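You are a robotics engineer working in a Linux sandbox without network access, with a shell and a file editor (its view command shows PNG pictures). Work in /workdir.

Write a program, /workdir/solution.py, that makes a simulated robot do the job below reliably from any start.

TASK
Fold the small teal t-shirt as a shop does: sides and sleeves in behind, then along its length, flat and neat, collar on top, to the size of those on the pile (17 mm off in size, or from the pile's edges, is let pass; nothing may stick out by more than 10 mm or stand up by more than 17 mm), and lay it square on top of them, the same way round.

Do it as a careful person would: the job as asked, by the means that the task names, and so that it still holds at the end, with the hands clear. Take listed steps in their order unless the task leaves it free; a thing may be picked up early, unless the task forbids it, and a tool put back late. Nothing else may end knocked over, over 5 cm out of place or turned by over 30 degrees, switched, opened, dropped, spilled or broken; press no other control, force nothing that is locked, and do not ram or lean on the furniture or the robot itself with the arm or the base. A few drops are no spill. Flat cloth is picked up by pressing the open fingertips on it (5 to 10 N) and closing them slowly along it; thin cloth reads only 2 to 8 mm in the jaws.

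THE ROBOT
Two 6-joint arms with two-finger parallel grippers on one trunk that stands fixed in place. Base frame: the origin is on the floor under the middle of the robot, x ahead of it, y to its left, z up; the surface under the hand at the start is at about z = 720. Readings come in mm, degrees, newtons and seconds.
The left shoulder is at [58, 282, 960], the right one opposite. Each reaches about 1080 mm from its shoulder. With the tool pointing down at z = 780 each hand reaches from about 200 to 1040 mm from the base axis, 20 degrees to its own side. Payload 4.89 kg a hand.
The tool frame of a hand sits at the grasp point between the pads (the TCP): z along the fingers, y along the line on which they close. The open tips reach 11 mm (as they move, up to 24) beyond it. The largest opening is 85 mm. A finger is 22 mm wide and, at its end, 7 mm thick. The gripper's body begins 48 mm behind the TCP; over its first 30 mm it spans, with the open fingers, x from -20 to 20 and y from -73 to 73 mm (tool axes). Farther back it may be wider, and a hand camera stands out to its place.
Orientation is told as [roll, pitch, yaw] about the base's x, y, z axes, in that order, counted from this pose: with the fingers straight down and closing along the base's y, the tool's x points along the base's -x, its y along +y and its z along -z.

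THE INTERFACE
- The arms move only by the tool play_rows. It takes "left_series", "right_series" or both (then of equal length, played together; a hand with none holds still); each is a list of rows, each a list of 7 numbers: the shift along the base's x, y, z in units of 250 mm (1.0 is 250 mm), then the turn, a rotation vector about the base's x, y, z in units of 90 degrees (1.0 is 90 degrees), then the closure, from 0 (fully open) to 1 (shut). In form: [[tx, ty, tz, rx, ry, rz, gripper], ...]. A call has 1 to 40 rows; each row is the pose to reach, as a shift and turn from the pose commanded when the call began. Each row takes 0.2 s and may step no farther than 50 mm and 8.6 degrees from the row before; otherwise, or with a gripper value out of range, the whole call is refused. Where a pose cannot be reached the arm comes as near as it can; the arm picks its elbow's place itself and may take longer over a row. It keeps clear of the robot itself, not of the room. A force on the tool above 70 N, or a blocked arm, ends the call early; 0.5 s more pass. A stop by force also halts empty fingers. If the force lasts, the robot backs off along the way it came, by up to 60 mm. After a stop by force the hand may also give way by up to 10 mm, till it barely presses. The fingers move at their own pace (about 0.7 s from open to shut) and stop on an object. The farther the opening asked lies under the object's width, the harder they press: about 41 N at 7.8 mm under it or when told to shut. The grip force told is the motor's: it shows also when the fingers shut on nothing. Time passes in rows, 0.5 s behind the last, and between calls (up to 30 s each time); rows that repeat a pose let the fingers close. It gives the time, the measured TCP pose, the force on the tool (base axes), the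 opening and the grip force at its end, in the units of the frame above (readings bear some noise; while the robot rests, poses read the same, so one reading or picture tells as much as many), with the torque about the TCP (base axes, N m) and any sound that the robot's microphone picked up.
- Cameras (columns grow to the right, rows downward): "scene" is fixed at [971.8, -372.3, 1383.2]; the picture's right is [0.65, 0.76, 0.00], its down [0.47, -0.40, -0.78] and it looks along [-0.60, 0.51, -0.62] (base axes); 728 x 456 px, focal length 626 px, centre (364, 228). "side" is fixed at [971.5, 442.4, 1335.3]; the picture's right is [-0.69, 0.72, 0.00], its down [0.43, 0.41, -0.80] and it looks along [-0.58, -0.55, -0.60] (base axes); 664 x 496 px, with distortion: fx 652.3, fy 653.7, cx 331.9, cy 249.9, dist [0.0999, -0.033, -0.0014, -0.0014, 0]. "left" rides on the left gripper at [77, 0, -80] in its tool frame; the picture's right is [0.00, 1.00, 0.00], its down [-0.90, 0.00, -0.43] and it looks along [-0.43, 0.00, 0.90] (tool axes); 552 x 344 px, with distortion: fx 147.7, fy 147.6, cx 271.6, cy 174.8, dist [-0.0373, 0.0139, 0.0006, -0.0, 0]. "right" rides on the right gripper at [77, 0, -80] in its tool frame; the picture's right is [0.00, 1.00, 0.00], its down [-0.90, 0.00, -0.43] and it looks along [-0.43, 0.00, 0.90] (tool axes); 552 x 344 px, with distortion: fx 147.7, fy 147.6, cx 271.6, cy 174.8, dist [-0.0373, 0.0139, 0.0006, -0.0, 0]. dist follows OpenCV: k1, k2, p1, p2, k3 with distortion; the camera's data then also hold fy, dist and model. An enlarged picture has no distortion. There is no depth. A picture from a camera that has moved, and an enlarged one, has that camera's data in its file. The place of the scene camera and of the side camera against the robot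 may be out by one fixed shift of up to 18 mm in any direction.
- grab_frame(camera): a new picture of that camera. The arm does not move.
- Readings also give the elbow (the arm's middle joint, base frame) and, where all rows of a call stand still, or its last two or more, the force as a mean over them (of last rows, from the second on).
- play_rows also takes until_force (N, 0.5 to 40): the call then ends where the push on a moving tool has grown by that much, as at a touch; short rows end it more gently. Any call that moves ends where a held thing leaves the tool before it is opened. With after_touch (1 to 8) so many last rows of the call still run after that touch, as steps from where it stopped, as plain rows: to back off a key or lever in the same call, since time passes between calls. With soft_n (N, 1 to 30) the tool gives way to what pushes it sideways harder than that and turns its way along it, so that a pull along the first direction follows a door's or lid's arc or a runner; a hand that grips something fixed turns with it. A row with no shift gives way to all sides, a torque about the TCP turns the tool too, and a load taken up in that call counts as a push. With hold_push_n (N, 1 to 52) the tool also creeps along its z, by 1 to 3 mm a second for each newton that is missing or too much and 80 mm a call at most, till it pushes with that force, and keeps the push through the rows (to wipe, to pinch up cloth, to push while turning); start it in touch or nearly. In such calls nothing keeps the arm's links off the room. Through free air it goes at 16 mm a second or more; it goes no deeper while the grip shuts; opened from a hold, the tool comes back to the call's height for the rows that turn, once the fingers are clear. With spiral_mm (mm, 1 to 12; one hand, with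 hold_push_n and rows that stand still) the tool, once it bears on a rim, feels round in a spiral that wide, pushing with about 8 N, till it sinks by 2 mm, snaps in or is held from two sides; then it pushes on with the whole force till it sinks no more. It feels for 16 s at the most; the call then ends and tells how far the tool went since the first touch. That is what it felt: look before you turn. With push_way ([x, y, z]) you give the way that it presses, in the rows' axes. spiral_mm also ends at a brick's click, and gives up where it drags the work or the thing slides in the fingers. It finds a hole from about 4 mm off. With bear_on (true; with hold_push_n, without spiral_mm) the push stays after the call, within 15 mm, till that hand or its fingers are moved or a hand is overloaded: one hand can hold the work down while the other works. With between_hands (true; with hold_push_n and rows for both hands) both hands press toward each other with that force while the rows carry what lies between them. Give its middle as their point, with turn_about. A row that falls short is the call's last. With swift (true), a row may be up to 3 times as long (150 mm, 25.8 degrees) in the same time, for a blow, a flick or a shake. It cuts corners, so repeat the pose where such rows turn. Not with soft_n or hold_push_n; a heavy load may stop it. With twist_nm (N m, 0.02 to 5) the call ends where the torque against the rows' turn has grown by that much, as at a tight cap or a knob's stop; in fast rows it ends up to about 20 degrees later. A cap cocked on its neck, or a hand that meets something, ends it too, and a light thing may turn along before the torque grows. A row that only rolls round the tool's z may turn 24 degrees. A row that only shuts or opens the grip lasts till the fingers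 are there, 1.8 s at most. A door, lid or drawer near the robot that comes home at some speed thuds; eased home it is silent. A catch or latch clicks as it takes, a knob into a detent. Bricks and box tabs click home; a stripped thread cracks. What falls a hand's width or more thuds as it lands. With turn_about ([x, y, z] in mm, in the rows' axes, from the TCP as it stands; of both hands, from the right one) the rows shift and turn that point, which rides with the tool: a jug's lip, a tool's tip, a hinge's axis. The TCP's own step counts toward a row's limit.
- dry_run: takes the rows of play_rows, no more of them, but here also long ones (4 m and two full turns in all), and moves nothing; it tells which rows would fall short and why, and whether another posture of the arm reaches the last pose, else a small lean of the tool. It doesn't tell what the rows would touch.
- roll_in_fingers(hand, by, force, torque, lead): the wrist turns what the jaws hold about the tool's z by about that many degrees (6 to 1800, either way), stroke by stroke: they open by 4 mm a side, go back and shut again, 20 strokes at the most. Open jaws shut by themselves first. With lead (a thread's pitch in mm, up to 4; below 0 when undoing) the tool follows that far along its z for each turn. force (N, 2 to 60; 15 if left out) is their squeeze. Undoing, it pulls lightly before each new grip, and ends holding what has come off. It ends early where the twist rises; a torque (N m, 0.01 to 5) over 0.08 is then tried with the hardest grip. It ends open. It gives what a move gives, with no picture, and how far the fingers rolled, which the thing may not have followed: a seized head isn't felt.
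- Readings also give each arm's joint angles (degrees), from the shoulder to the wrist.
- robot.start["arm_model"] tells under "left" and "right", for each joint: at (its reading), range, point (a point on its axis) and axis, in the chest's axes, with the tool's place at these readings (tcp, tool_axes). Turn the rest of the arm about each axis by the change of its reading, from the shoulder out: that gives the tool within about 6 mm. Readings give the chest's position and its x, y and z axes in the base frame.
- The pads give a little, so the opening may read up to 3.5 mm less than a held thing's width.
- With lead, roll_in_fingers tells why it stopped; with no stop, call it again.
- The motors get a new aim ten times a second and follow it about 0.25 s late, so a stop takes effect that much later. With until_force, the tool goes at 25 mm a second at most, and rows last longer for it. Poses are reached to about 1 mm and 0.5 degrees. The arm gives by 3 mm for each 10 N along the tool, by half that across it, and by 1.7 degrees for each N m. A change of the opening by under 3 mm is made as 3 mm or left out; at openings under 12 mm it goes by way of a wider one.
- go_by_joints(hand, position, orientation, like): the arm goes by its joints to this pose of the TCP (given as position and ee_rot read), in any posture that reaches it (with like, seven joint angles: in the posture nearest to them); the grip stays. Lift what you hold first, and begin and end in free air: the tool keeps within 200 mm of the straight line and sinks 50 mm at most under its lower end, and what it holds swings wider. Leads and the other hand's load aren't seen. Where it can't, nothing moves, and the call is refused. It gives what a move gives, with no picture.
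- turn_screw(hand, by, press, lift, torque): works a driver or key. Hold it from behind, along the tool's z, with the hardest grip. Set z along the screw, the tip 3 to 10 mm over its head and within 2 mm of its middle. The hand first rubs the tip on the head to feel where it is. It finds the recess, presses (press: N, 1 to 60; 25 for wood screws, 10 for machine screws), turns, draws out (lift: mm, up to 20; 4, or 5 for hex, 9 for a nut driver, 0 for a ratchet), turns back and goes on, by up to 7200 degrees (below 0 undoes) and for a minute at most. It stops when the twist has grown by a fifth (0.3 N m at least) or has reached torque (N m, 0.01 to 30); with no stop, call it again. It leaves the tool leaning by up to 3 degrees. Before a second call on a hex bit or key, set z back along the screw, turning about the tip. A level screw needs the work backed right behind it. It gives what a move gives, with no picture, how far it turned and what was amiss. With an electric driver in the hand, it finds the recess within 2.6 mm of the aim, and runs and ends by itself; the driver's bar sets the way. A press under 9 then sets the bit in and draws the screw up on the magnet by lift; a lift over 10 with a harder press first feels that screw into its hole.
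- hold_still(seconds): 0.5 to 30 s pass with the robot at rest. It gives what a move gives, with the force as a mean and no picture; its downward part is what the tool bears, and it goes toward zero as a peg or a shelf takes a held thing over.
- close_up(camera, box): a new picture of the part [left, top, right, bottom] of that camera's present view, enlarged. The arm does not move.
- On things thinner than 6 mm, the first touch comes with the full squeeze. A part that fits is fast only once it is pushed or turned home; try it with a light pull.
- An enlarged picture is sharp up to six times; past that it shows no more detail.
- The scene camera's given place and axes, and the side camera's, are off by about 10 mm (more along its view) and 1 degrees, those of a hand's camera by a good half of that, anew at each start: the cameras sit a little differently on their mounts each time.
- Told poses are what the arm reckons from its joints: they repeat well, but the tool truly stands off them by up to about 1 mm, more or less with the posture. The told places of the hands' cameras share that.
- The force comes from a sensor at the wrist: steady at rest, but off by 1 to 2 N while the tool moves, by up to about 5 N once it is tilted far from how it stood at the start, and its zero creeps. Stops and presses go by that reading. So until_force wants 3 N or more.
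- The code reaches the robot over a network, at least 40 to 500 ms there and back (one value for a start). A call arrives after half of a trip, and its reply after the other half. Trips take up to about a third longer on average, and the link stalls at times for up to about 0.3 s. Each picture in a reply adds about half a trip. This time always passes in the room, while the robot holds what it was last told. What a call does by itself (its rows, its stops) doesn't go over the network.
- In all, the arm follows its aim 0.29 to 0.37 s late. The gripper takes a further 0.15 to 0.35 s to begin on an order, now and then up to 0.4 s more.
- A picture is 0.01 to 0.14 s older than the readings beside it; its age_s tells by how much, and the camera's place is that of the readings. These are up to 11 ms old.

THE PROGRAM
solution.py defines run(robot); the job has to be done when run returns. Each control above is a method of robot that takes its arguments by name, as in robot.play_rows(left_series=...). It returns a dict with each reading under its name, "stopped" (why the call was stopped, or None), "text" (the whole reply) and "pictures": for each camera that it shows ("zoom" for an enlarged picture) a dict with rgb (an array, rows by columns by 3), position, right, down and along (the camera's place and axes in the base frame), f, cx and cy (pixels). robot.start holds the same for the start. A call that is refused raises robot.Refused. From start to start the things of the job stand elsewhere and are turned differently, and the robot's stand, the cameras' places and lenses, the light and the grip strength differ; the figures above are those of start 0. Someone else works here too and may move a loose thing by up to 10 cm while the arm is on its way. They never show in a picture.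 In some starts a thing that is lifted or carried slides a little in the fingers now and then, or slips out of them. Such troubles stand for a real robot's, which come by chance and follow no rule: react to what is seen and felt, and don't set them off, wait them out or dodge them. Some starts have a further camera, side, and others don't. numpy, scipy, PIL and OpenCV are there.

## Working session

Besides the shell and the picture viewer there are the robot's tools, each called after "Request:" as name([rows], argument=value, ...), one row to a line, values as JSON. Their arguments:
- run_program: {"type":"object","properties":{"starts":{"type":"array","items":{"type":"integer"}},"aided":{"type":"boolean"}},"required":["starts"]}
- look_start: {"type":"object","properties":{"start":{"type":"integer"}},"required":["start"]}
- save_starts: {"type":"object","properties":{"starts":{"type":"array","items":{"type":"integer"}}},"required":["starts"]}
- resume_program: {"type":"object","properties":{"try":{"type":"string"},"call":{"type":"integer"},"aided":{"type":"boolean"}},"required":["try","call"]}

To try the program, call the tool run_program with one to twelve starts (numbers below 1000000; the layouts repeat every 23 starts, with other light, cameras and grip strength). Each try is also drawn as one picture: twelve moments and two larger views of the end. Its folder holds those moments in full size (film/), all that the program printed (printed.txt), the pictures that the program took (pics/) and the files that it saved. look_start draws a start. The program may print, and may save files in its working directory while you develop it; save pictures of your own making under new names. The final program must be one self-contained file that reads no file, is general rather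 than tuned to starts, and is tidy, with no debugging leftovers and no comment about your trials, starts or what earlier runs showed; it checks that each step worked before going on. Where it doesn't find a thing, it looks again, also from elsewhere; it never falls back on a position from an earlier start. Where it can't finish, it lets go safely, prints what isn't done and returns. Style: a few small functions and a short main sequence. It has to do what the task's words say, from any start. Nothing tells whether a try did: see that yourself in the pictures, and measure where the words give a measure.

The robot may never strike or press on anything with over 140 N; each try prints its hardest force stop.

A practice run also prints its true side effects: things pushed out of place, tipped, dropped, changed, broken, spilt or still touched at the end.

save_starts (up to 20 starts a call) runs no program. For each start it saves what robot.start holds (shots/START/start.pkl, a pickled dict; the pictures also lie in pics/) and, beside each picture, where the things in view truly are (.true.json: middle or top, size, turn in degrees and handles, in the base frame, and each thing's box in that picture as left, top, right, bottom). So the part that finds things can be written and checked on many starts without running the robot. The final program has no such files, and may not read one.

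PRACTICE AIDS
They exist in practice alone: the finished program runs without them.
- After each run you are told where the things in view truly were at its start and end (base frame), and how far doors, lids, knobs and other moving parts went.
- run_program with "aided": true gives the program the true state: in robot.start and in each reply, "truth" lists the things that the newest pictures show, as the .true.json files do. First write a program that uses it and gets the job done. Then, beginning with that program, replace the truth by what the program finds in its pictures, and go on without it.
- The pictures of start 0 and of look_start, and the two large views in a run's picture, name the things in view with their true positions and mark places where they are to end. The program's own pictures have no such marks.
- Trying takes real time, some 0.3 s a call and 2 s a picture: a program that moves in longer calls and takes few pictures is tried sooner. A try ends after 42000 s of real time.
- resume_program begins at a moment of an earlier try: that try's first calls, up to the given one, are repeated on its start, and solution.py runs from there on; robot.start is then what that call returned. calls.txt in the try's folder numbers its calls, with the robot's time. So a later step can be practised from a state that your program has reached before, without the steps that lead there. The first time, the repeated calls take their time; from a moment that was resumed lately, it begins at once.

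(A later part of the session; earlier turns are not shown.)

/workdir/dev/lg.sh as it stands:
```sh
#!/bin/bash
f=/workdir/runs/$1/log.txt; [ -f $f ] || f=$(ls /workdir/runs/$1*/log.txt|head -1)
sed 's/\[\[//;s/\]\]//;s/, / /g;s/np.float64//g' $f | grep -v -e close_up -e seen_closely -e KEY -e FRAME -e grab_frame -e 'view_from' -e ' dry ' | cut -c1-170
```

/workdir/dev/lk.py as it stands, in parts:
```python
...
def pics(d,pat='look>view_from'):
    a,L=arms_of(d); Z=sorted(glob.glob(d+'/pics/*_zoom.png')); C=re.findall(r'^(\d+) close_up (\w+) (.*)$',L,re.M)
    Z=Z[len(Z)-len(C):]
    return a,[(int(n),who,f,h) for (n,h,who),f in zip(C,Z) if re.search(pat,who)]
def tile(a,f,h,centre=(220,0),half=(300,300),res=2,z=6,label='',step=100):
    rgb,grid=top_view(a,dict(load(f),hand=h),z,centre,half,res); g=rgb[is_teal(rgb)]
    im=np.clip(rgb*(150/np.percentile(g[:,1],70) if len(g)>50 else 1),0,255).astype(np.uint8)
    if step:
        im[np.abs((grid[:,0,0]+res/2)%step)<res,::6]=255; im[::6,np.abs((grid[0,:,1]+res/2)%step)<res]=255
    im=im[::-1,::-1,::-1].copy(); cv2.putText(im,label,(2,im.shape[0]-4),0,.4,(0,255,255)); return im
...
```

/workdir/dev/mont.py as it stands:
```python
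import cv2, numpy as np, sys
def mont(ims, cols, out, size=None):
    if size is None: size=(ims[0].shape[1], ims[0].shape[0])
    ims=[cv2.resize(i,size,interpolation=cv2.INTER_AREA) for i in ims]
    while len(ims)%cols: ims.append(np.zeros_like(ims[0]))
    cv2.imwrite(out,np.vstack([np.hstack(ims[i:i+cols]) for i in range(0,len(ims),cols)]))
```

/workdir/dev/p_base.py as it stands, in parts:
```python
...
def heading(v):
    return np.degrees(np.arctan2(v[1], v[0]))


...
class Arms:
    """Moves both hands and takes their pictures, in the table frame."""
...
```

Request:
run_program(starts=[2,7,8,12,13,14,16,17,19,20,21,22], aided=true)

```text
start 2: the program ran to its end; ended at 197 s after 105 calls; force stops 0; side effects: none; picture: runs/016_start2/film.png
truly, at the start (base frame, mm): small teal t-shirt middle [647.0, 36.0, 746.0], its own corners (two of the hem, then the upper outer ends) [[662.0, 24.0, 721.0], [649.0, 90.0, 721.0], [641.0, 131.0, 725.0], [685.0, -55.0, 721.0]], the middle of its top edge [686.0, 145.0, 721.0], 24% lying open; walnut peg middle [700.0, 474.0, 737.0], turned -90.0 degrees; walnut peg middle [650.0, 474.0, 737.0], turned -90.0 degrees; folded t-shirt middle [594.0, -243.0, 772.0], turned -88.0 degrees; walnut peg middle [700.0, 520.0, 737.0], turned -90.0 degrees; walnut peg middle [650.0, 520.0, 737.0], turned -90.0 degrees; folded t-shirt middle [595.0, -241.0, 751.0], turned -87.0 degrees; peg holder middle [675.0, 520.0, 729.0], turned -90.0 degrees; walnut peg middle [700.0, 566.0, 737.0], turned -90.0 degrees; walnut peg middle [650.0, 566.0, 737.0], turned -90.0 degrees; folded t-shirt middle [601.0, -248.0, 730.0], turned -89.0 degrees; raised panel middle [547.0, 525.0, 729.0], turned -90.0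 degrees; raised panel middle [455.0, 525.0, 729.0], turned -90.0 degrees
truly, at the end (base frame, mm): small teal t-shirt middle [527.0, 140.0, 733.0], its own corners (two of the hem, then the upper outer ends) [[415.0, 165.0, 722.0], [422.0, 122.0, 725.0], [489.0, 116.0, 741.0], [529.0, 87.0, 733.0]], the middle of its top edge [425.0, 142.0, 722.0], 26% lying open; raised panel middle [455.0, 525.0, 729.0], turned -90.0 degrees; raised panel middle [547.0, 525.0, 729.0], turned -90.0 degrees; folded t-shirt middle [594.0, -243.0, 772.0], turned -88.0 degrees; folded t-shirt middle [595.0, -241.0, 751.0], turned -87.0 degrees; walnut peg middle [650.0, 474.0, 737.0], turned -90.0 degrees; folded t-shirt middle [601.0, -248.0, 730.0], turned -89.0 degrees; walnut peg middle [650.0, 520.0, 737.0], turned -90.0 degrees; walnut peg middle [700.0, 474.0, 737.0], turned -90.0 degrees; peg holder middle [675.0, 520.0, 729.0], turned -90.0 degrees; walnut peg middle [700.0, 520.0, 737.0], turned -90.0 degrees; walnut peg middle [650.0, 566.0, 737.0], turned -90.0 degrees

start 7: the program ran to its end; ended at 238 s after 121 calls; force stops 0; side effects: none; picture: runs/016_start7/film.png
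truly, at the start (base frame, mm): small teal t-shirt middle [811.0, 45.0, 746.0], its own corners (two of the hem, then the upper outer ends) [[828.0, 36.0, 721.0], [802.0, 98.0, 721.0], [785.0, 137.0, 725.0], [866.0, -37.0, 721.0]], the middle of its top edge [827.0, 159.0, 721.0], 24% lying open; folded t-shirt middle [842.0, -223.0, 772.0], turned -81.0 degrees; folded t-shirt middle [842.0, -218.0, 751.0], turned -80.0 degrees; folded t-shirt middle [849.0, -222.0, 730.0], turned -83.0 degrees; walnut peg middle [800.0, 424.0, 737.0], turned -90.0 degrees; raised panel middle [697.0, 475.0, 729.0], turned -90.0 degrees; raised panel middle [605.0, 475.0, 729.0], turned -90.0 degrees; walnut peg middle [800.0, 470.0, 737.0], turned -90.0 degrees; walnut peg middle [850.0, 424.0, 737.0], turned -90.0 degrees; walnut peg middle [800.0, 516.0, 737.0], turned -90.0 degrees; peg holder middle [825.0, 470.0, 729.0], turned -90.0 degrees; walnut peg middle [850.0, 470.0, 737.0], turned -90.0 degrees; walnut peg middle [850.0, 516.0, 737.0], turned -90.0 degrees
truly, at the end (base frame, mm): small teal t-shirt middle [810.0, -227.0, 793.0], its own corners (two of the hem, then the upper outer ends) [[907.0, -122.0, 792.0], [936.0, -317.0, 750.0], [839.0, -243.0, 787.0], [837.0, -264.0, 801.0]], the middle of its top edge [916.0, -202.0, 789.0], 32% lying open; walnut peg middle [800.0, 470.0, 737.0], turned -90.0 degrees; walnut peg middle [800.0, 424.0, 737.0], turned -90.0 degrees; walnut peg middle [800.0, 516.0, 737.0], turned -90.0 degrees; walnut peg middle [850.0, 470.0, 737.0], turned -90.0 degrees; walnut peg middle [850.0, 424.0, 737.0], turned -90.0 degrees; walnut peg middle [850.0, 516.0, 737.0], turned -90.0 degrees; peg holder middle [825.0, 470.0, 729.0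], turned -90.0 degrees; raised panel middle [697.0, 475.0, 729.0], turned -90.0 degrees; folded t-shirt middle [842.0, -223.0, 772.0], turned -81.0 degrees; folded t-shirt middle [842.0, -218.0, 751.0], turned -80.0 degrees; raised panel middle [605.0, 475.0, 729.0], turned -90.0 degrees; folded t-shirt middle [849.0, -222.0, 730.0], turned -83.0 degrees

start 8: the program ran to its end; ended at 248 s after 123 calls; force stops 0; side effects: none; picture: runs/016_start8/film.png
truly, at the start (base frame, mm): small teal t-shirt middle [676.0, 181.0, 746.0], its own corners (two of the hem, then the upper outer ends) [[693.0, 174.0, 721.0], [661.0, 232.0, 721.0], [640.0, 269.0, 725.0], [740.0, 105.0, 721.0]], the middle of its top edge [679.0, 296.0, 721.0], 24% lying open; folded t-shirt middle [686.0, -173.0, 772.0], turned -84.0 degrees; walnut peg middle [650.0, 524.0, 737.0], turned -90.0 degrees; folded t-shirt middle [687.0, -168.0, 751.0], turned -83.0 degrees; walnut peg middle [700.0, 524.0, 737.0], turned -90.0 degrees; raised panel middle [547.0, 575.0, 729.0], turned -90.0 degrees; folded t-shirt middle [694.0, -175.0, 730.0], turned -86.0 degrees; walnut peg middle [650.0, 570.0, 737.0], turned -90.0 degrees; raised panel middle [455.0, 575.0, 729.0], turned -90.0 degrees; peg holder middle [675.0, 570.0, 729.0], turned -90.0 degrees; walnut peg middle [700.0, 570.0, 737.0], turned -90.0 degrees; walnut peg middle [650.0, 616.0, 737.0], turned -90.0 degrees; walnut peg middle [700.0, 616.0, 737.0], turned -90.0 degrees
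truly, at the end (base frame, mm): small teal t-shirt middle [638.0, -198.0, 798.0], its own corners (two of the hem, then the upper outer ends) [[690.0, -66.0, 787.0], [742.0, -255.0, 784.0], [695.0, -208.0, 799.0], [610.0, -191.0, 799.0]], the middle of its top edge [765.0, -212.0, 784.0], 28% lying open; walnut peg middle [650.0, 524.0, 737.0], turned -90.0 degrees; walnut peg middle [650.0, 570.0, 737.0], turned -90.0 degrees; walnut peg middle [700.0, 524.0, 737.0], turned -90.0 degrees; walnut peg middle [650.0, 616.0, 737.0], turned -90.0 degrees; walnut peg middle [700.0, 570.0, 737.0], turned -90.0 degrees; walnut peg middle [700.0, 616.0, 737.0], turned -90.0 degrees; peg holder middle [675.0, 570.0, 729.0], turned -90.0 degrees; raised panel middle [547.0, 575.0, 729.0], turned -90.0 degrees; folded t-shirt middle [686.0, -173.0, 772.0], turned -84.0 degrees; folded t-shirt middle [687.0, -168.0, 751.0], turned -83.0 degrees; folded t-shirt middle [694.0, -175.0, 730.0], turned -86.0 degrees

start 12: the program ran to its end; ended at 230 s after 122 calls; force stops 0; side effects: none; picture: runs/016_start12/film.png
truly, at the start (base frame, mm): small teal t-shirt middle [760.0, 11.0, 746.0], its own corners (two of the hem, then the upper outer ends) [[779.0, 11.0, 721.0], [726.0, 52.0, 721.0], [692.0, 77.0, 725.0], [848.0, -33.0, 721.0]], the middle of its top edge [717.0, 118.0, 721.0], 24% lying open; folded t-shirt middle [752.0, -337.0, 772.0], turned -76.0 degrees; folded t-shirt middle [752.0, -334.0, 751.0], turned -75.0 degrees; folded t-shirt middle [760.0, -336.0, 730.0], turned -78.0 degrees; raised panel middle [555.0, 425.0, 729.0], turned -90.0 degrees; raised panel middle [647.0, 425.0, 729.0], turned -90.0 degrees; walnut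 peg middle [750.0, 374.0, 737.0], turned -90.0 degrees
truly, at the end (base frame, mm): small teal t-shirt middle [718.0, -345.0, 794.0], its own corners (two of the hem, then the upper outer ends) [[809.0, -255.0, 784.0], [844.0, -423.0, 751.0], [782.0, -383.0, 790.0], [746.0, -387.0, 801.0]], the middle of its top edge [820.0, -280.0, 791.0], 30% lying open; walnut peg middle [750.0, 374.0, 737.0], turned -90.0 degrees; walnut peg middle [750.0, 420.0, 737.0], turned -90.0 degrees; walnut peg middle [800.0, 374.0, 737.0], turned -90.0 degrees; walnut peg middle [750.0, 466.0, 737.0], turned -90.0 degrees; walnut peg middle [800.0, 420.0, 737.0], turned -90.0 degrees; walnut peg middle [800.0, 466.0, 737.0], turned -90.0 degrees; peg holder middle [775.0, 420.0, 729.0], turned -90.0 degrees; raised panel middle [647.0, 425.0, 729.0], turned -90.0 degrees; folded t-shirt middle [749.0, -337.0, 772.0], turned -75.0 degrees; folded t-shirt middle [749.0, -335.0, 751.0], turned -74.0 degrees; raised panel middle [555.0, 425.0, 729.0], turned -90.0 degrees; folded t-shirt middle [757.0, -337.0, 730.0], turned -77.0 degrees

start 13: the program ran to its end; ended at 206 s after 105 calls; force stops 0; side effects: none; picture: runs/016_start13/film.png
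truly, at the start (base frame, mm): small teal t-shirt middle [784.0, 91.0, 746.0], its own corners (two of the hem, then the upper outer ends) [[801.0, 82.0, 721.0], [775.0, 144.0, 721.0], [758.0, 182.0, 725.0], [840.0, 9.0, 721.0]], the middle of its top edge [799.0, 205.0, 721.0], 24% lying open; raised panel middle [655.0, 525.0, 729.0], turned -90.0 degrees; raised panel middle [747.0, 525.0, 729.0], turned -90.0 degrees; walnut peg middle [850.0, 474.0, 737.0], turned -90.0 degrees; walnut peg middle [850.0, 520.0, 737.0], turned -90.0 degrees; walnut peg middle [900.0, 474.0, 737.0], turned -90.0 degrees; peg holder middle [875.0, 520.0, 729.0], turned -90.0 degrees; walnut peg middle [850.0, 566.0, 737.0], turned -90.0 degrees; walnut peg middle [900.0, 520.0, 737.0], turned -90.0 degrees; folded t-shirt middle [807.0, -228.0, 772.0], turned -59.0 degrees; folded t-shirt middle [805.0, -233.0, 751.0], turned -58.0 degrees; folded t-shirt middle [814.0, -235.0, 730.0], turned -61.0 degrees
truly, at the end (base frame, mm): small teal t-shirt middle [774.0, 163.0, 728.0], its own corners (two of the hem, then the upper outer ends) [[983.0, 196.0, 730.0], [945.0, 88.0, 747.0], [661.0, 140.0, 749.0], [675.0, 115.0, 735.0]], the middle of its top edge [577.0, 160.0, 722.0], 51% lying open; walnut peg middle [900.0, 474.0, 737.0], turned -90.0 degrees; walnut peg middle [850.0, 474.0, 737.0], turned -90.0 degrees; walnut peg middle [900.0, 520.0, 737.0], turned -90.0 degrees; peg holder middle [875.0, 520.0, 729.0], turned -90.0 degrees; walnut peg middle [850.0, 520.0, 737.0], turned -90.0 degrees; folded t-shirt middle [823.0, -200.0, 772.0], turned -57.0 degrees; walnut peg middle [900.0, 566.0, 737.0], turned -90.0 degrees; folded t-shirt middle [819.0, -207.0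, 751.0], turned -56.0 degrees; folded t-shirt middle [828.0, -209.0, 730.0], turned -59.0 degrees; walnut peg middle [850.0, 566.0, 737.0], turned -90.0 degrees; raised panel middle [747.0, 525.0, 729.0], turned -90.0 degrees

start 14: the program ran to its end; ended at 228 s after 122 calls; force stops 0; side effects: none; picture: runs/016_start14/film.png
truly, at the start (base frame, mm): small teal t-shirt middle [685.0, 25.0, 746.0], its own corners (two of the hem, then the upper outer ends) [[704.0, 21.0, 721.0], [662.0, 73.0, 721.0], [636.0, 106.0, 725.0], [761.0, -39.0, 721.0]], the middle of its top edge [670.0, 139.0, 721.0], 24% lying open; folded t-shirt middle [573.0, -240.0, 772.0], turned -80.0 degrees; folded t-shirt middle [574.0, -235.0, 751.0], turned -79.0 degrees; folded t-shirt middle [581.0, -240.0, 730.0], turned -82.0 degrees; walnut peg middle [650.0, 474.0, 737.0], turned -90.0 degrees; raised panel middle [547.0, 525.0, 729.0], turned -90.0 degrees; raised panel middle [455.0, 525.0, 729.0], turned -90.0 degrees; walnut peg middle [700.0, 474.0, 737.0], turned -90.0 degrees; walnut peg middle [650.0, 520.0, 737.0], turned -90.0 degrees; peg holder middle [675.0, 520.0, 729.0], turned -90.0 degrees; walnut peg middle [700.0, 520.0, 737.0], turned -90.0 degrees; walnut peg middle [650.0, 566.0, 737.0], turned -90.0 degrees; walnut peg middle [700.0, 566.0, 737.0], turned -90.0 degrees
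truly, at the end (base frame, mm): small teal t-shirt middle [578.0, -245.0, 801.0], its own corners (two of the hem, then the upper outer ends) [[678.0, -157.0, 778.0], [688.0, -286.0, 783.0], [713.0, -299.0, 769.0], [574.0, -269.0, 794.0]], the middle of its top edge [649.0, -243.0, 795.0], 28% lying open; walnut peg middle [650.0, 474.0, 737.0], turned -90.0 degrees; walnut peg middle [650.0, 520.0, 737.0], turned -90.0 degrees; walnut peg middle [700.0, 474.0, 737.0], turned -90.0 degrees; walnut peg middle [700.0, 520.0, 737.0], turned -90.0 degrees; walnut peg middle [650.0, 566.0, 737.0], turned -90.0 degrees; peg holder middle [675.0, 520.0, 729.0], turned -90.0 degrees; walnut peg middle [700.0, 566.0, 737.0], turned -90.0 degrees; raised panel middle [547.0, 525.0, 729.0], turned -90.0 degrees; folded t-shirt middle [573.0, -240.0, 772.0], turned -80.0 degrees; folded t-shirt middle [574.0, -235.0, 751.0], turned -79.0 degrees; raised panel middle [455.0, 525.0, 729.0], turned -90.0 degrees; folded t-shirt middle [581.0, -240.0, 730.0], turned -82.0 degrees

start 16: the program ran to its end; ended at 229 s after 123 calls; force stops 0; side effects: none; picture: runs/016_start16/film.png
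truly, at the start (base frame, mm): small teal t-shirt middle [655.0, 136.0, 746.0], its own corners (two of the hem, then the upper outer ends) [[672.0, 128.0, 721.0], [645.0, 189.0, 721.0], [627.0, 227.0, 725.0], [713.0, 55.0, 721.0]], the middle of its top edge [668.0, 251.0, 721.0], 24% lying open; walnut peg middle [700.0, 474.0, 737.0], turned -90.0 degrees; walnut peg middle [700.0, 520.0, 737.0], turned -90.0 degrees; walnut peg middle [750.0, 474.0, 737.0], turned -90.0 degrees; raised panel middle [597.0, 525.0, 729.0], turned -90.0 degrees; walnut peg middle [750.0, 520.0, 737.0], turned -90.0 degrees; peg holder middle [725.0, 520.0, 729.0], turned -90.0 degrees; walnut peg middle [700.0, 566.0, 737.0], turned -90.0 degrees; raised panel middle [505.0, 525.0, 729.0], turned -90.0 degrees; walnut peg middle [750.0, 566.0, 737.0], turned -90.0 degrees; folded t-shirt middle [690.0, -203.0, 772.0], turned -70.0 degrees; folded t-shirt middle [689.0, -206.0, 751.0], turned -69.0 degrees; folded t-shirt middle [697.0, -207.0, 730.0], turned -72.0 degrees
truly, at the end (base frame, mm): small teal t-shirt middle [660.0, -220.0, 795.0], its own corners (two of the hem, then the upper outer ends) [[738.0, -135.0, 787.0], [763.0, -281.0, 783.0], [684.0, -170.0, 790.0], [706.0, -259.0, 805.0]], the middle of its top edge [767.0, -180.0, 784.0], 28% lying open; walnut peg middle [700.0, 520.0, 737.0], turned -90.0 degrees; walnut peg middle [700.0, 474.0, 737.0], turned -90.0 degrees; walnut peg middle [700.0, 566.0, 737.0], turned -90.0 degrees; walnut peg middle [750.0, 520.0, 737.0], turned -90.0 degrees; walnut peg middle [750.0, 474.0, 737.0], turned -90.0 degrees; walnut peg middle [750.0, 566.0, 737.0], turned -90.0 degrees; peg holder middle [725.0, 520.0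, 729.0], turned -90.0 degrees; raised panel middle [597.0, 525.0, 729.0], turned -90.0 degrees; folded t-shirt middle [690.0, -203.0, 772.0], turned -70.0 degrees; folded t-shirt middle [689.0, -206.0, 751.0], turned -69.0 degrees; raised panel middle [505.0, 525.0, 729.0], turned -90.0 degrees; folded t-shirt middle [697.0, -207.0, 730.0], turned -72.0 degrees

start 17: the program ran to its end; ended at 226 s after 122 calls; force stops 0; side effects: none; picture: runs/016_start17/film.png
truly, at the start (base frame, mm): small teal t-shirt middle [595.0, -114.0, 746.0], its own corners (two of the hem, then the upper outer ends) [[614.0, -119.0, 721.0], [573.0, -65.0, 721.0], [547.0, -32.0, 725.0], [670.0, -179.0, 721.0]], the middle of its top edge [581.0, 0.0, 721.0], 24% lying open; folded t-shirt middle [639.0, -384.0, 772.0], turned -117.0 degrees; folded t-shirt middle [635.0, -379.0, 751.0], turned -116.0 degrees; folded t-shirt middle [638.0, -387.0, 730.0], turned -118.0 degrees; walnut peg middle [650.0, 274.0, 737.0], turned -90.0 degrees; walnut peg middle [700.0, 274.0, 737.0], turned -90.0 degrees; walnut peg middle [650.0, 320.0, 737.0], turned -90.0 degrees; raised panel middle [547.0, 325.0, 729.0], turned -90.0 degrees; raised panel middle [455.0, 325.0, 729.0], turned -90.0 degrees; walnut peg middle [700.0, 320.0, 737.0], turned -90.0 degrees; peg holder middle [675.0, 320.0, 729.0], turned -90.0 degrees; walnut peg middle [650.0, 366.0, 737.0], turned -90.0 degrees; walnut peg middle [700.0, 366.0, 737.0], turned -90.0 degrees
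truly, at the end (base frame, mm): small teal t-shirt middle [618.0, -375.0, 794.0], its own corners (two of the hem, then the upper outer ends) [[731.0, -390.0, 788.0], [668.0, -486.0, 793.0], [657.0, -428.0, 791.0], [628.0, -413.0, 804.0]], the middle of its top edge [729.0, -403.0, 788.0], 29% lying open; walnut peg middle [650.0, 320.0, 737.0], turned -90.0 degrees; walnut peg middle [650.0, 274.0, 737.0], turned -90.0 degrees; walnut peg middle [650.0, 366.0, 737.0], turned -90.0 degrees; walnut peg middle [700.0, 320.0, 737.0], turned -90.0 degrees; walnut peg middle [700.0, 274.0, 737.0], turned -90.0 degrees; walnut peg middle [700.0, 366.0, 737.0], turned -90.0 degrees; peg holder middle [675.0, 320.0, 729.0], turned -90.0 degrees; raised panel middle [547.0, 325.0, 729.0], turned -90.0 degrees; folded t-shirt middle [639.0, -384.0, 772.0], turned -117.0 degrees; folded t-shirt middle [635.0, -379.0, 751.0], turned -116.0 degrees; raised panel middle [455.0, 325.0, 729.0], turned -90.0 degrees; folded t-shirt middle [638.0, -387.0, 730.0], turned -118.0 degrees

start 19: the program ran to its end; ended at 219 s after 125 calls; force stops 0; side effects: none; picture: runs/016_start19/film.png
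truly, at the start (base frame, mm): small teal t-shirt middle [643.0, -96.0, 746.0], its own corners (two of the hem, then the upper outer ends) [[660.0, -102.0, 721.0], [625.0, -45.0, 721.0], [603.0, -10.0, 725.0], [710.0, -168.0, 721.0]], the middle of its top edge [640.0, 19.0, 721.0], 24% lying open; folded t-shirt middle [757.0, -414.0, 772.0], turned -93.0 degrees; folded t-shirt middle [756.0, -416.0, 751.0], turned -92.0 degrees; walnut peg middle [700.0, 324.0, 737.0], turned -90.0 degrees; walnut peg middle [750.0, 324.0, 737.0], turned -90.0 degrees; walnut peg middle [700.0, 370.0, 737.0], turned -90.0 degrees; folded t-shirt middle [762.0, -424.0, 730.0], turned -95.0 degrees; walnut peg middle [750.0, 370.0, 737.0], turned -90.0 degrees; peg holder middle [725.0, 370.0, 729.0], turned -90.0 degrees; walnut peg middle [700.0, 416.0, 737.0], turned -90.0 degrees; raised panel middle [597.0, 375.0, 729.0], turned -90.0 degrees; walnut peg middle [750.0, 416.0, 737.0], turned -90.0 degrees; raised panel middle [505.0, 375.0, 729.0], turned -90.0 degrees
truly, at the end (base frame, mm): small teal t-shirt middle [765.0, -416.0, 802.0], its own corners (two of the hem, then the upper outer ends) [[865.0, -349.0, 789.0], [833.0, -479.0, 784.0], [880.0, -482.0, 768.0], [770.0, -449.0, 796.0]], the middle of its top edge [848.0, -408.0, 786.0], 26% lying open; walnut peg middle [700.0, 324.0, 737.0], turned -90.0 degrees; walnut peg middle [700.0, 370.0, 737.0], turned -90.0 degrees; walnut peg middle [750.0, 324.0, 737.0], turned -90.0 degrees; walnut peg middle [750.0, 370.0, 737.0], turned -90.0 degrees; peg holder middle [725.0, 370.0, 729.0], turned -90.0 degrees; walnut peg middle [750.0, 416.0, 737.0], turned -90.0 degrees; raised panel middle [597.0, 375.0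, 729.0], turned -90.0 degrees; folded t-shirt middle [757.0, -414.0, 772.0], turned -93.0 degrees; folded t-shirt middle [756.0, -416.0, 751.0], turned -92.0 degrees; raised panel middle [505.0, 375.0, 729.0], turned -90.0 degrees; folded t-shirt middle [762.0, -424.0, 730.0], turned -95.0 degrees

start 20: the program ran to its end; ended at 296 s after 126 calls; force stops 0; side effects: none; picture: runs/016_start20/film.png
truly, at the start (base frame, mm): small teal t-shirt middle [731.0, 65.0, 746.0], its own corners (two of the hem, then the upper outer ends) [[750.0, 61.0, 721.0], [708.0, 113.0, 721.0], [682.0, 146.0, 725.0], [807.0, 1.0, 721.0]], the middle of its top edge [715.0, 179.0, 721.0], 24% lying open; folded t-shirt middle [767.0, -172.0, 772.0], turned -102.0 degrees; folded t-shirt middle [764.0, -179.0, 751.0], turned -101.0 degrees; folded t-shirt middle [769.0, -184.0, 730.0], turned -103.0 degrees
truly, at the end (base frame, mm): small teal t-shirt middle [736.0, -168.0, 794.0], its own corners (two of the hem, then the upper outer ends) [[852.0, -111.0, 792.0], [828.0, -259.0, 788.0], [764.0, -198.0, 787.0], [740.0, -122.0, 798.0]], the middle of its top edge [848.0, -172.0, 785.0], 31% lying open; walnut peg middle [800.0, 520.0, 737.0], turned -90.0 degrees; walnut peg middle [800.0, 474.0, 737.0], turned -90.0 degrees; walnut peg middle [800.0, 566.0, 737.0], turned -90.0 degrees; walnut peg middle [850.0, 520.0, 737.0], turned -90.0 degrees; walnut peg middle [850.0, 474.0, 737.0], turned -90.0 degrees; walnut peg middle [850.0, 566.0, 737.0], turned -90.0 degrees; peg holder middle [825.0, 520.0, 729.0], turned -90.0 degrees; raised panel middle [697.0, 525.0, 729.0], turned -90.0 degrees; folded t-shirt middle [767.0, -172.0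, 772.0], turned -102.0 degrees; folded t-shirt middle [764.0, -179.0, 751.0], turned -101.0 degrees; raised panel middle [605.0, 525.0, 729.0], turned -90.0 degrees; folded t-shirt middle [769.0, -184.0, 730.0], turned -103.0 degrees

start 21: the program ran to its end; ended at 199 s after 96 calls; force stops 0; side effects: none; picture: runs/016_start21/film.png
truly, at the start (base frame, mm): small teal t-shirt middle [659.0, -21.0, 746.0], its own corners (two of the hem, then the upper outer ends) [[675.0, -33.0, 721.0], [658.0, 32.0, 721.0], [647.0, 73.0, 725.0], [702.0, -111.0, 721.0]], the middle of its top edge [692.0, 89.0, 721.0], 24% lying open; folded t-shirt middle [650.0, -293.0, 772.0], turned -90.0 degrees; folded t-shirt middle [651.0, -292.0, 751.0], turned -88.0 degrees; folded t-shirt middle [655.0, -299.0, 730.0], turned -91.0 degrees; walnut peg middle [650.0, 374.0, 737.0], turned -90.0 degrees; walnut peg middle [700.0, 374.0, 737.0], turned -90.0 degrees; raised panel middle [547.0, 425.0, 729.0], turned -90.0 degrees; walnut peg middle [650.0, 420.0, 737.0], turned -90.0 degrees; raised panel middle [455.0, 425.0, 729.0], turned -90.0 degrees; peg holder middle [675.0, 420.0, 729.0], turned -90.0 degrees; walnut peg middle [700.0, 420.0, 737.0], turned -90.0 degrees; walnut peg middle [650.0, 466.0, 737.0], turned -90.0 degrees; walnut peg middle [700.0, 466.0, 737.0], turned -90.0 degrees
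truly, at the end (base frame, mm): small teal t-shirt middle [620.0, 97.0, 731.0], its own corners (two of the hem, then the upper outer ends) [[739.0, 160.0, 727.0], [779.0, -116.0, 731.0], [574.0, 174.0, 747.0], [597.0, 282.0, 726.0]], the middle of its top edge [437.0, 124.0, 722.0], 49% lying open; walnut peg middle [650.0, 374.0, 737.0], turned -90.0 degrees; raised panel middle [547.0, 425.0, 729.0], turned -90.0 degrees; raised panel middle [455.0, 425.0, 729.0], turned -90.0 degrees; walnut peg middle [650.0, 420.0, 737.0], turned -90.0 degrees; walnut peg middle [700.0, 374.0, 737.0], turned -90.0 degrees; peg holder middle [675.0, 420.0, 729.0], turned -90.0 degrees; walnut peg middle [700.0, 420.0, 737.0], turned -90.0 degrees; walnut peg middle [650.0, 466.0, 737.0], turned -90.0 degrees; walnut peg middle [700.0, 466.0, 737.0], turned -90.0 degrees

start 22: the program ran to its end; ended at 261 s after 121 calls; force stops 0; side effects: none; picture: runs/016_start22/film.png
truly, at the start (base frame, mm): small teal t-shirt middle [692.0, -17.0, 746.0], its own corners (two of the hem, then the upper outer ends) [[708.0, -27.0, 721.0], [686.0, 36.0, 721.0], [673.0, 76.0, 725.0], [741.0, -103.0, 721.0]], the middle of its top edge [716.0, 95.0, 721.0], 24% lying open; folded t-shirt middle [683.0, -360.0, 772.0], turned -77.0 degrees; folded t-shirt middle [683.0, -356.0, 751.0], turned -76.0 degrees; folded t-shirt middle [691.0, -359.0, 730.0], turned -79.0 degrees; raised panel middle [555.0, 425.0, 729.0], turned -90.0 degrees; walnut peg middle [750.0, 374.0, 737.0], turned -90.0 degrees; raised panel middle [647.0, 425.0, 729.0], turned -90.0 degrees; walnut peg middle [750.0, 420.0, 737.0], turned -90.0 degrees; walnut peg middle [800.0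, 374.0, 737.0], turned -90.0 degrees; peg holder middle [775.0, 420.0, 729.0], turned -90.0 degrees; walnut peg middle [800.0, 420.0, 737.0], turned -90.0 degrees; walnut peg middle [750.0, 466.0, 737.0], turned -90.0 degrees; walnut peg middle [800.0, 466.0, 737.0], turned -90.0 degrees
truly, at the end (base frame, mm): small teal t-shirt middle [656.0, -373.0, 792.0], its own corners (two of the hem, then the upper outer ends) [[749.0, -310.0, 790.0], [772.0, -454.0, 728.0], [724.0, -408.0, 787.0], [682.0, -403.0, 805.0]], the middle of its top edge [750.0, -316.0, 794.0], 31% lying open; walnut peg middle [750.0, 374.0, 737.0], turned -90.0 degrees; walnut peg middle [750.0, 420.0, 737.0], turned -90.0 degrees; walnut peg middle [800.0, 374.0, 737.0], turned -90.0 degrees; walnut peg middle [800.0, 420.0, 737.0], turned -90.0 degrees; walnut peg middle [750.0, 466.0, 737.0], turned -90.0 degrees; peg holder middle [775.0, 420.0, 729.0], turned -90.0 degrees; walnut peg middle [800.0, 466.0, 737.0], turned -90.0 degrees; raised panel middle [647.0, 425.0, 729.0], turned -90.0 degrees; folded t-shirt middle [683.0, -360.0, 772.0], turned -77.0 degrees; folded t-shirt middle [683.0, -356.0, 751.0], turned -76.0 degrees; raised panel middle [555.0, 425.0, 729.0], turned -90.0 degrees; folded t-shirt middle [691.0, -359.0, 730.0], turned -79.0 degrees
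```

```bash
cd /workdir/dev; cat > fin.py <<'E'
import sys
from lk import *
run=sys.argv[1]; S=sys.argv[2:] or sorted([d.split('start')[1] for d in glob.glob(f'../runs/{run}_start*')],key=int)
ims=[]
for s in S:
    d=f'../runs/{run}_start{s}'; a,P=pics(d); L=open(d+'/log.txt').read()
    m=re.findall(r'= packet Box\(centre=array\((.*?)\), axis=array\((.*?)\), length=(.*?), width=(.*?)\) Box\(centre=array\((.*?)\), axis=array\((.*?)\), length=(.*?), width=(.*?)\) (.*)',L)
    if not m or 'Traceback' in L: continue
    c,ax,ln,w,pc,pax,pl,pw,h=[np.array(eval(x)) for x in m[-1]]
    for p,cc,aa,z in((P[-2],c,ax,14),(P[-1],pc,pax,h+10)):
        b=Arms.__new__(Arms); b.origin=a.origin+a.turn.apply([*cc,0]); b.turn=a.turn*Rotation.from_euler('z',heading(aa),degrees=True); b.mount=a.mount
        im=tile(b,p[2],p[3],(0,0),(150,125),1.0,z,f's{s}',0); cv2.rectangle(im,(125-94,150-114),(125+94,150+114),(255,255,255),1); ims.append(im)
mont(ims,6,'v.png',(250,300))
E
python3 fin.py 016; for s in 2 13 21; do echo == $s; ./lg.sh 016_start$s | grep -B7 -m1 Traceback; tail -3 ../runs/016_start$s/log.txt | cut -c1-200; done; grep -ho '\[[0-9]*s t=[0-9.]*\]' ../runs/016_start*/log.txt | tr -d '[' | sort -n | tail -1
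```

```text
== 2
95 [5101s t=185.6] fold_length>pinch l[460 71 16 -42 -5 -5] F[0.5 -1.2 0.7] w2.9 r[452 -46 16 48 -1 9] F[0.0 0.4 -0.2] w3.2  
      T 452 31 21] [451 6 18] [122 -31 38] [150 -59 15 neck [44 -2 2] open 0.5 top 763.0
96 [5336s t=190.0] fold_length>turn_over l[41 49 27 -112 26 -23] F[1.1 1.6 0.9] w2.9 r[46 -67 26 118 23 26] F[-0.1 0.6 0.6] w3.2  
      T 33 20 5] [40 -23 4] [105 -29 21] [146 -58 12 neck [43 -3 2] open 0.25 top 761.0
99 [5414s t=192.9] fold_length>let_go l[27 64 31 -112 22 -20] F[1.3 1.6 1.2] w27.9 r[30 -86 32 118 18 29] F[0.0 0.4 0.4] w28.3  ["left hand out of reach approached as far
      T 33 20 2] [40 -23 5] [107 -29 21] [147 -58 13 neck [43 -3 2] open 0.26 top 760.0
   = fold_length (([136.89  -3.48]) ([1.   0.06]))
Traceback (most recent call last):
<run_path>.Failed: the pile was not found again

== 13
95 [5389s t=194.2] fold_length>pinch l[417 44 66 -43 7 -15] F[0.0 0.3 -0.2] w0.0 r[416 -59 76 47 37 48] F[0.1 -0.9 -2.0] w0.0  
96 [5401s t=196.2] fold_length>pinch l[418 56 106 -43 8 -16] F[0.1 0.4 -0.3] w38.1 r[414 -71 107 47 33 46] F[0.2 -1.2 -1.5] w38.1  
99 [5415s t=198.0] fold_length>pinch l[419 53 58 -43 7 -16] F[-0.1 0.2 0.4] w41.3 r[413 -70 59 47 36 47] F[-0.1 -1.3 -0.2] w40.9 stopped in row 4 (right hand): the arm wa
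100 [5441s t=200.4] fold_length>pinch l[418 44 71 -43 7 -15] F[0.2 0.1 -0.2] w0.0 r[413 -59 73 47 37 47] F[-0.1 -0.9 -1.8] w0.0  
101 [5450s t=201.8] fold_length>pinch l[417 56 105 -43 7 -16] F[0.2 0.6 0.2] w38.1 r[414 -71 107 47 33 45] F[0.0 -0.6 -2.0] w38.1  
104 [5465s t=203.5] fold_length>pinch l[415 52 56 -43 7 -15] F[-0.9 -0.2 2.2] w48.3 r[413 -70 56 47 35 47] F[-1.1 -1.1 -0.8] w47.9 stopped in row 4 (right hand): the arm 
105 [5493s t=206.2] fold_length>pinch l[415 43 66 -43 6 -15] F[0.4 0.6 -0.6] w0.0 r[413 -59 71 47 37 47] F[0.0 -0.5 -1.9] w0.0  
Traceback (most recent call last):
<run_path>.Failed: the cloth could not be pinched

== 21
      T 357 66 5] [399 -209 10] [201 87 28] [217 186 7 neck [57 31 2] open 0.48 top 760.0
88 [5039s t=183.9] fold_sides>fold_side>let_go r[232 125 95 -31 -3 -15] F[0.0 -0.2 0.4] w27.6  
      T 359 67 7] [399 -209 11] [194 81 27] [217 189 6 neck [57 31 2] open 0.49 top 759.0
91 [5071s t=191.0] fold_length>pinch l[361 -166 168 -74 -5 -5] F[1.3 0.4 0.9] w41.6 r[358 -238 148 -2 0 7] F[0.8 -1.1 -0.3] w44.8 stopped in row 13 (left hand): the arm w
94 [5083s t=193.5] fold_length>pinch l[379 -177 103 -83 -6 -7] F[-1.2 39.9 5.6] w37.2 r[374 -236 80 -2 0 11] F[2.1 -40.3 -4.2] w36.4  ['left hand out of reach approached 
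95 [5086s t=194.3] fold_length>pinch l[379 -178 103 -83 -6 -8] F[0.6 0.3 0.5] w37.6 r[374 -234 80 -2 0 12] F[0.7 -1.0 -0.1] w37.6 stopped in row 1 (left hand): the arm wa
96 [5108s t=198.4] fold_length>turn_over l[134 131 27 -152 -1 -35] F[0.1 1.4 1.4] w0.0 r[93 92 27 68 36 -2] F[0.7 -2.6 0.1] w0.0  
Traceback (most recent call last):
<run_path>.Failed: the cloth slipped or the arm was stopped

8819s t=295.0]
```

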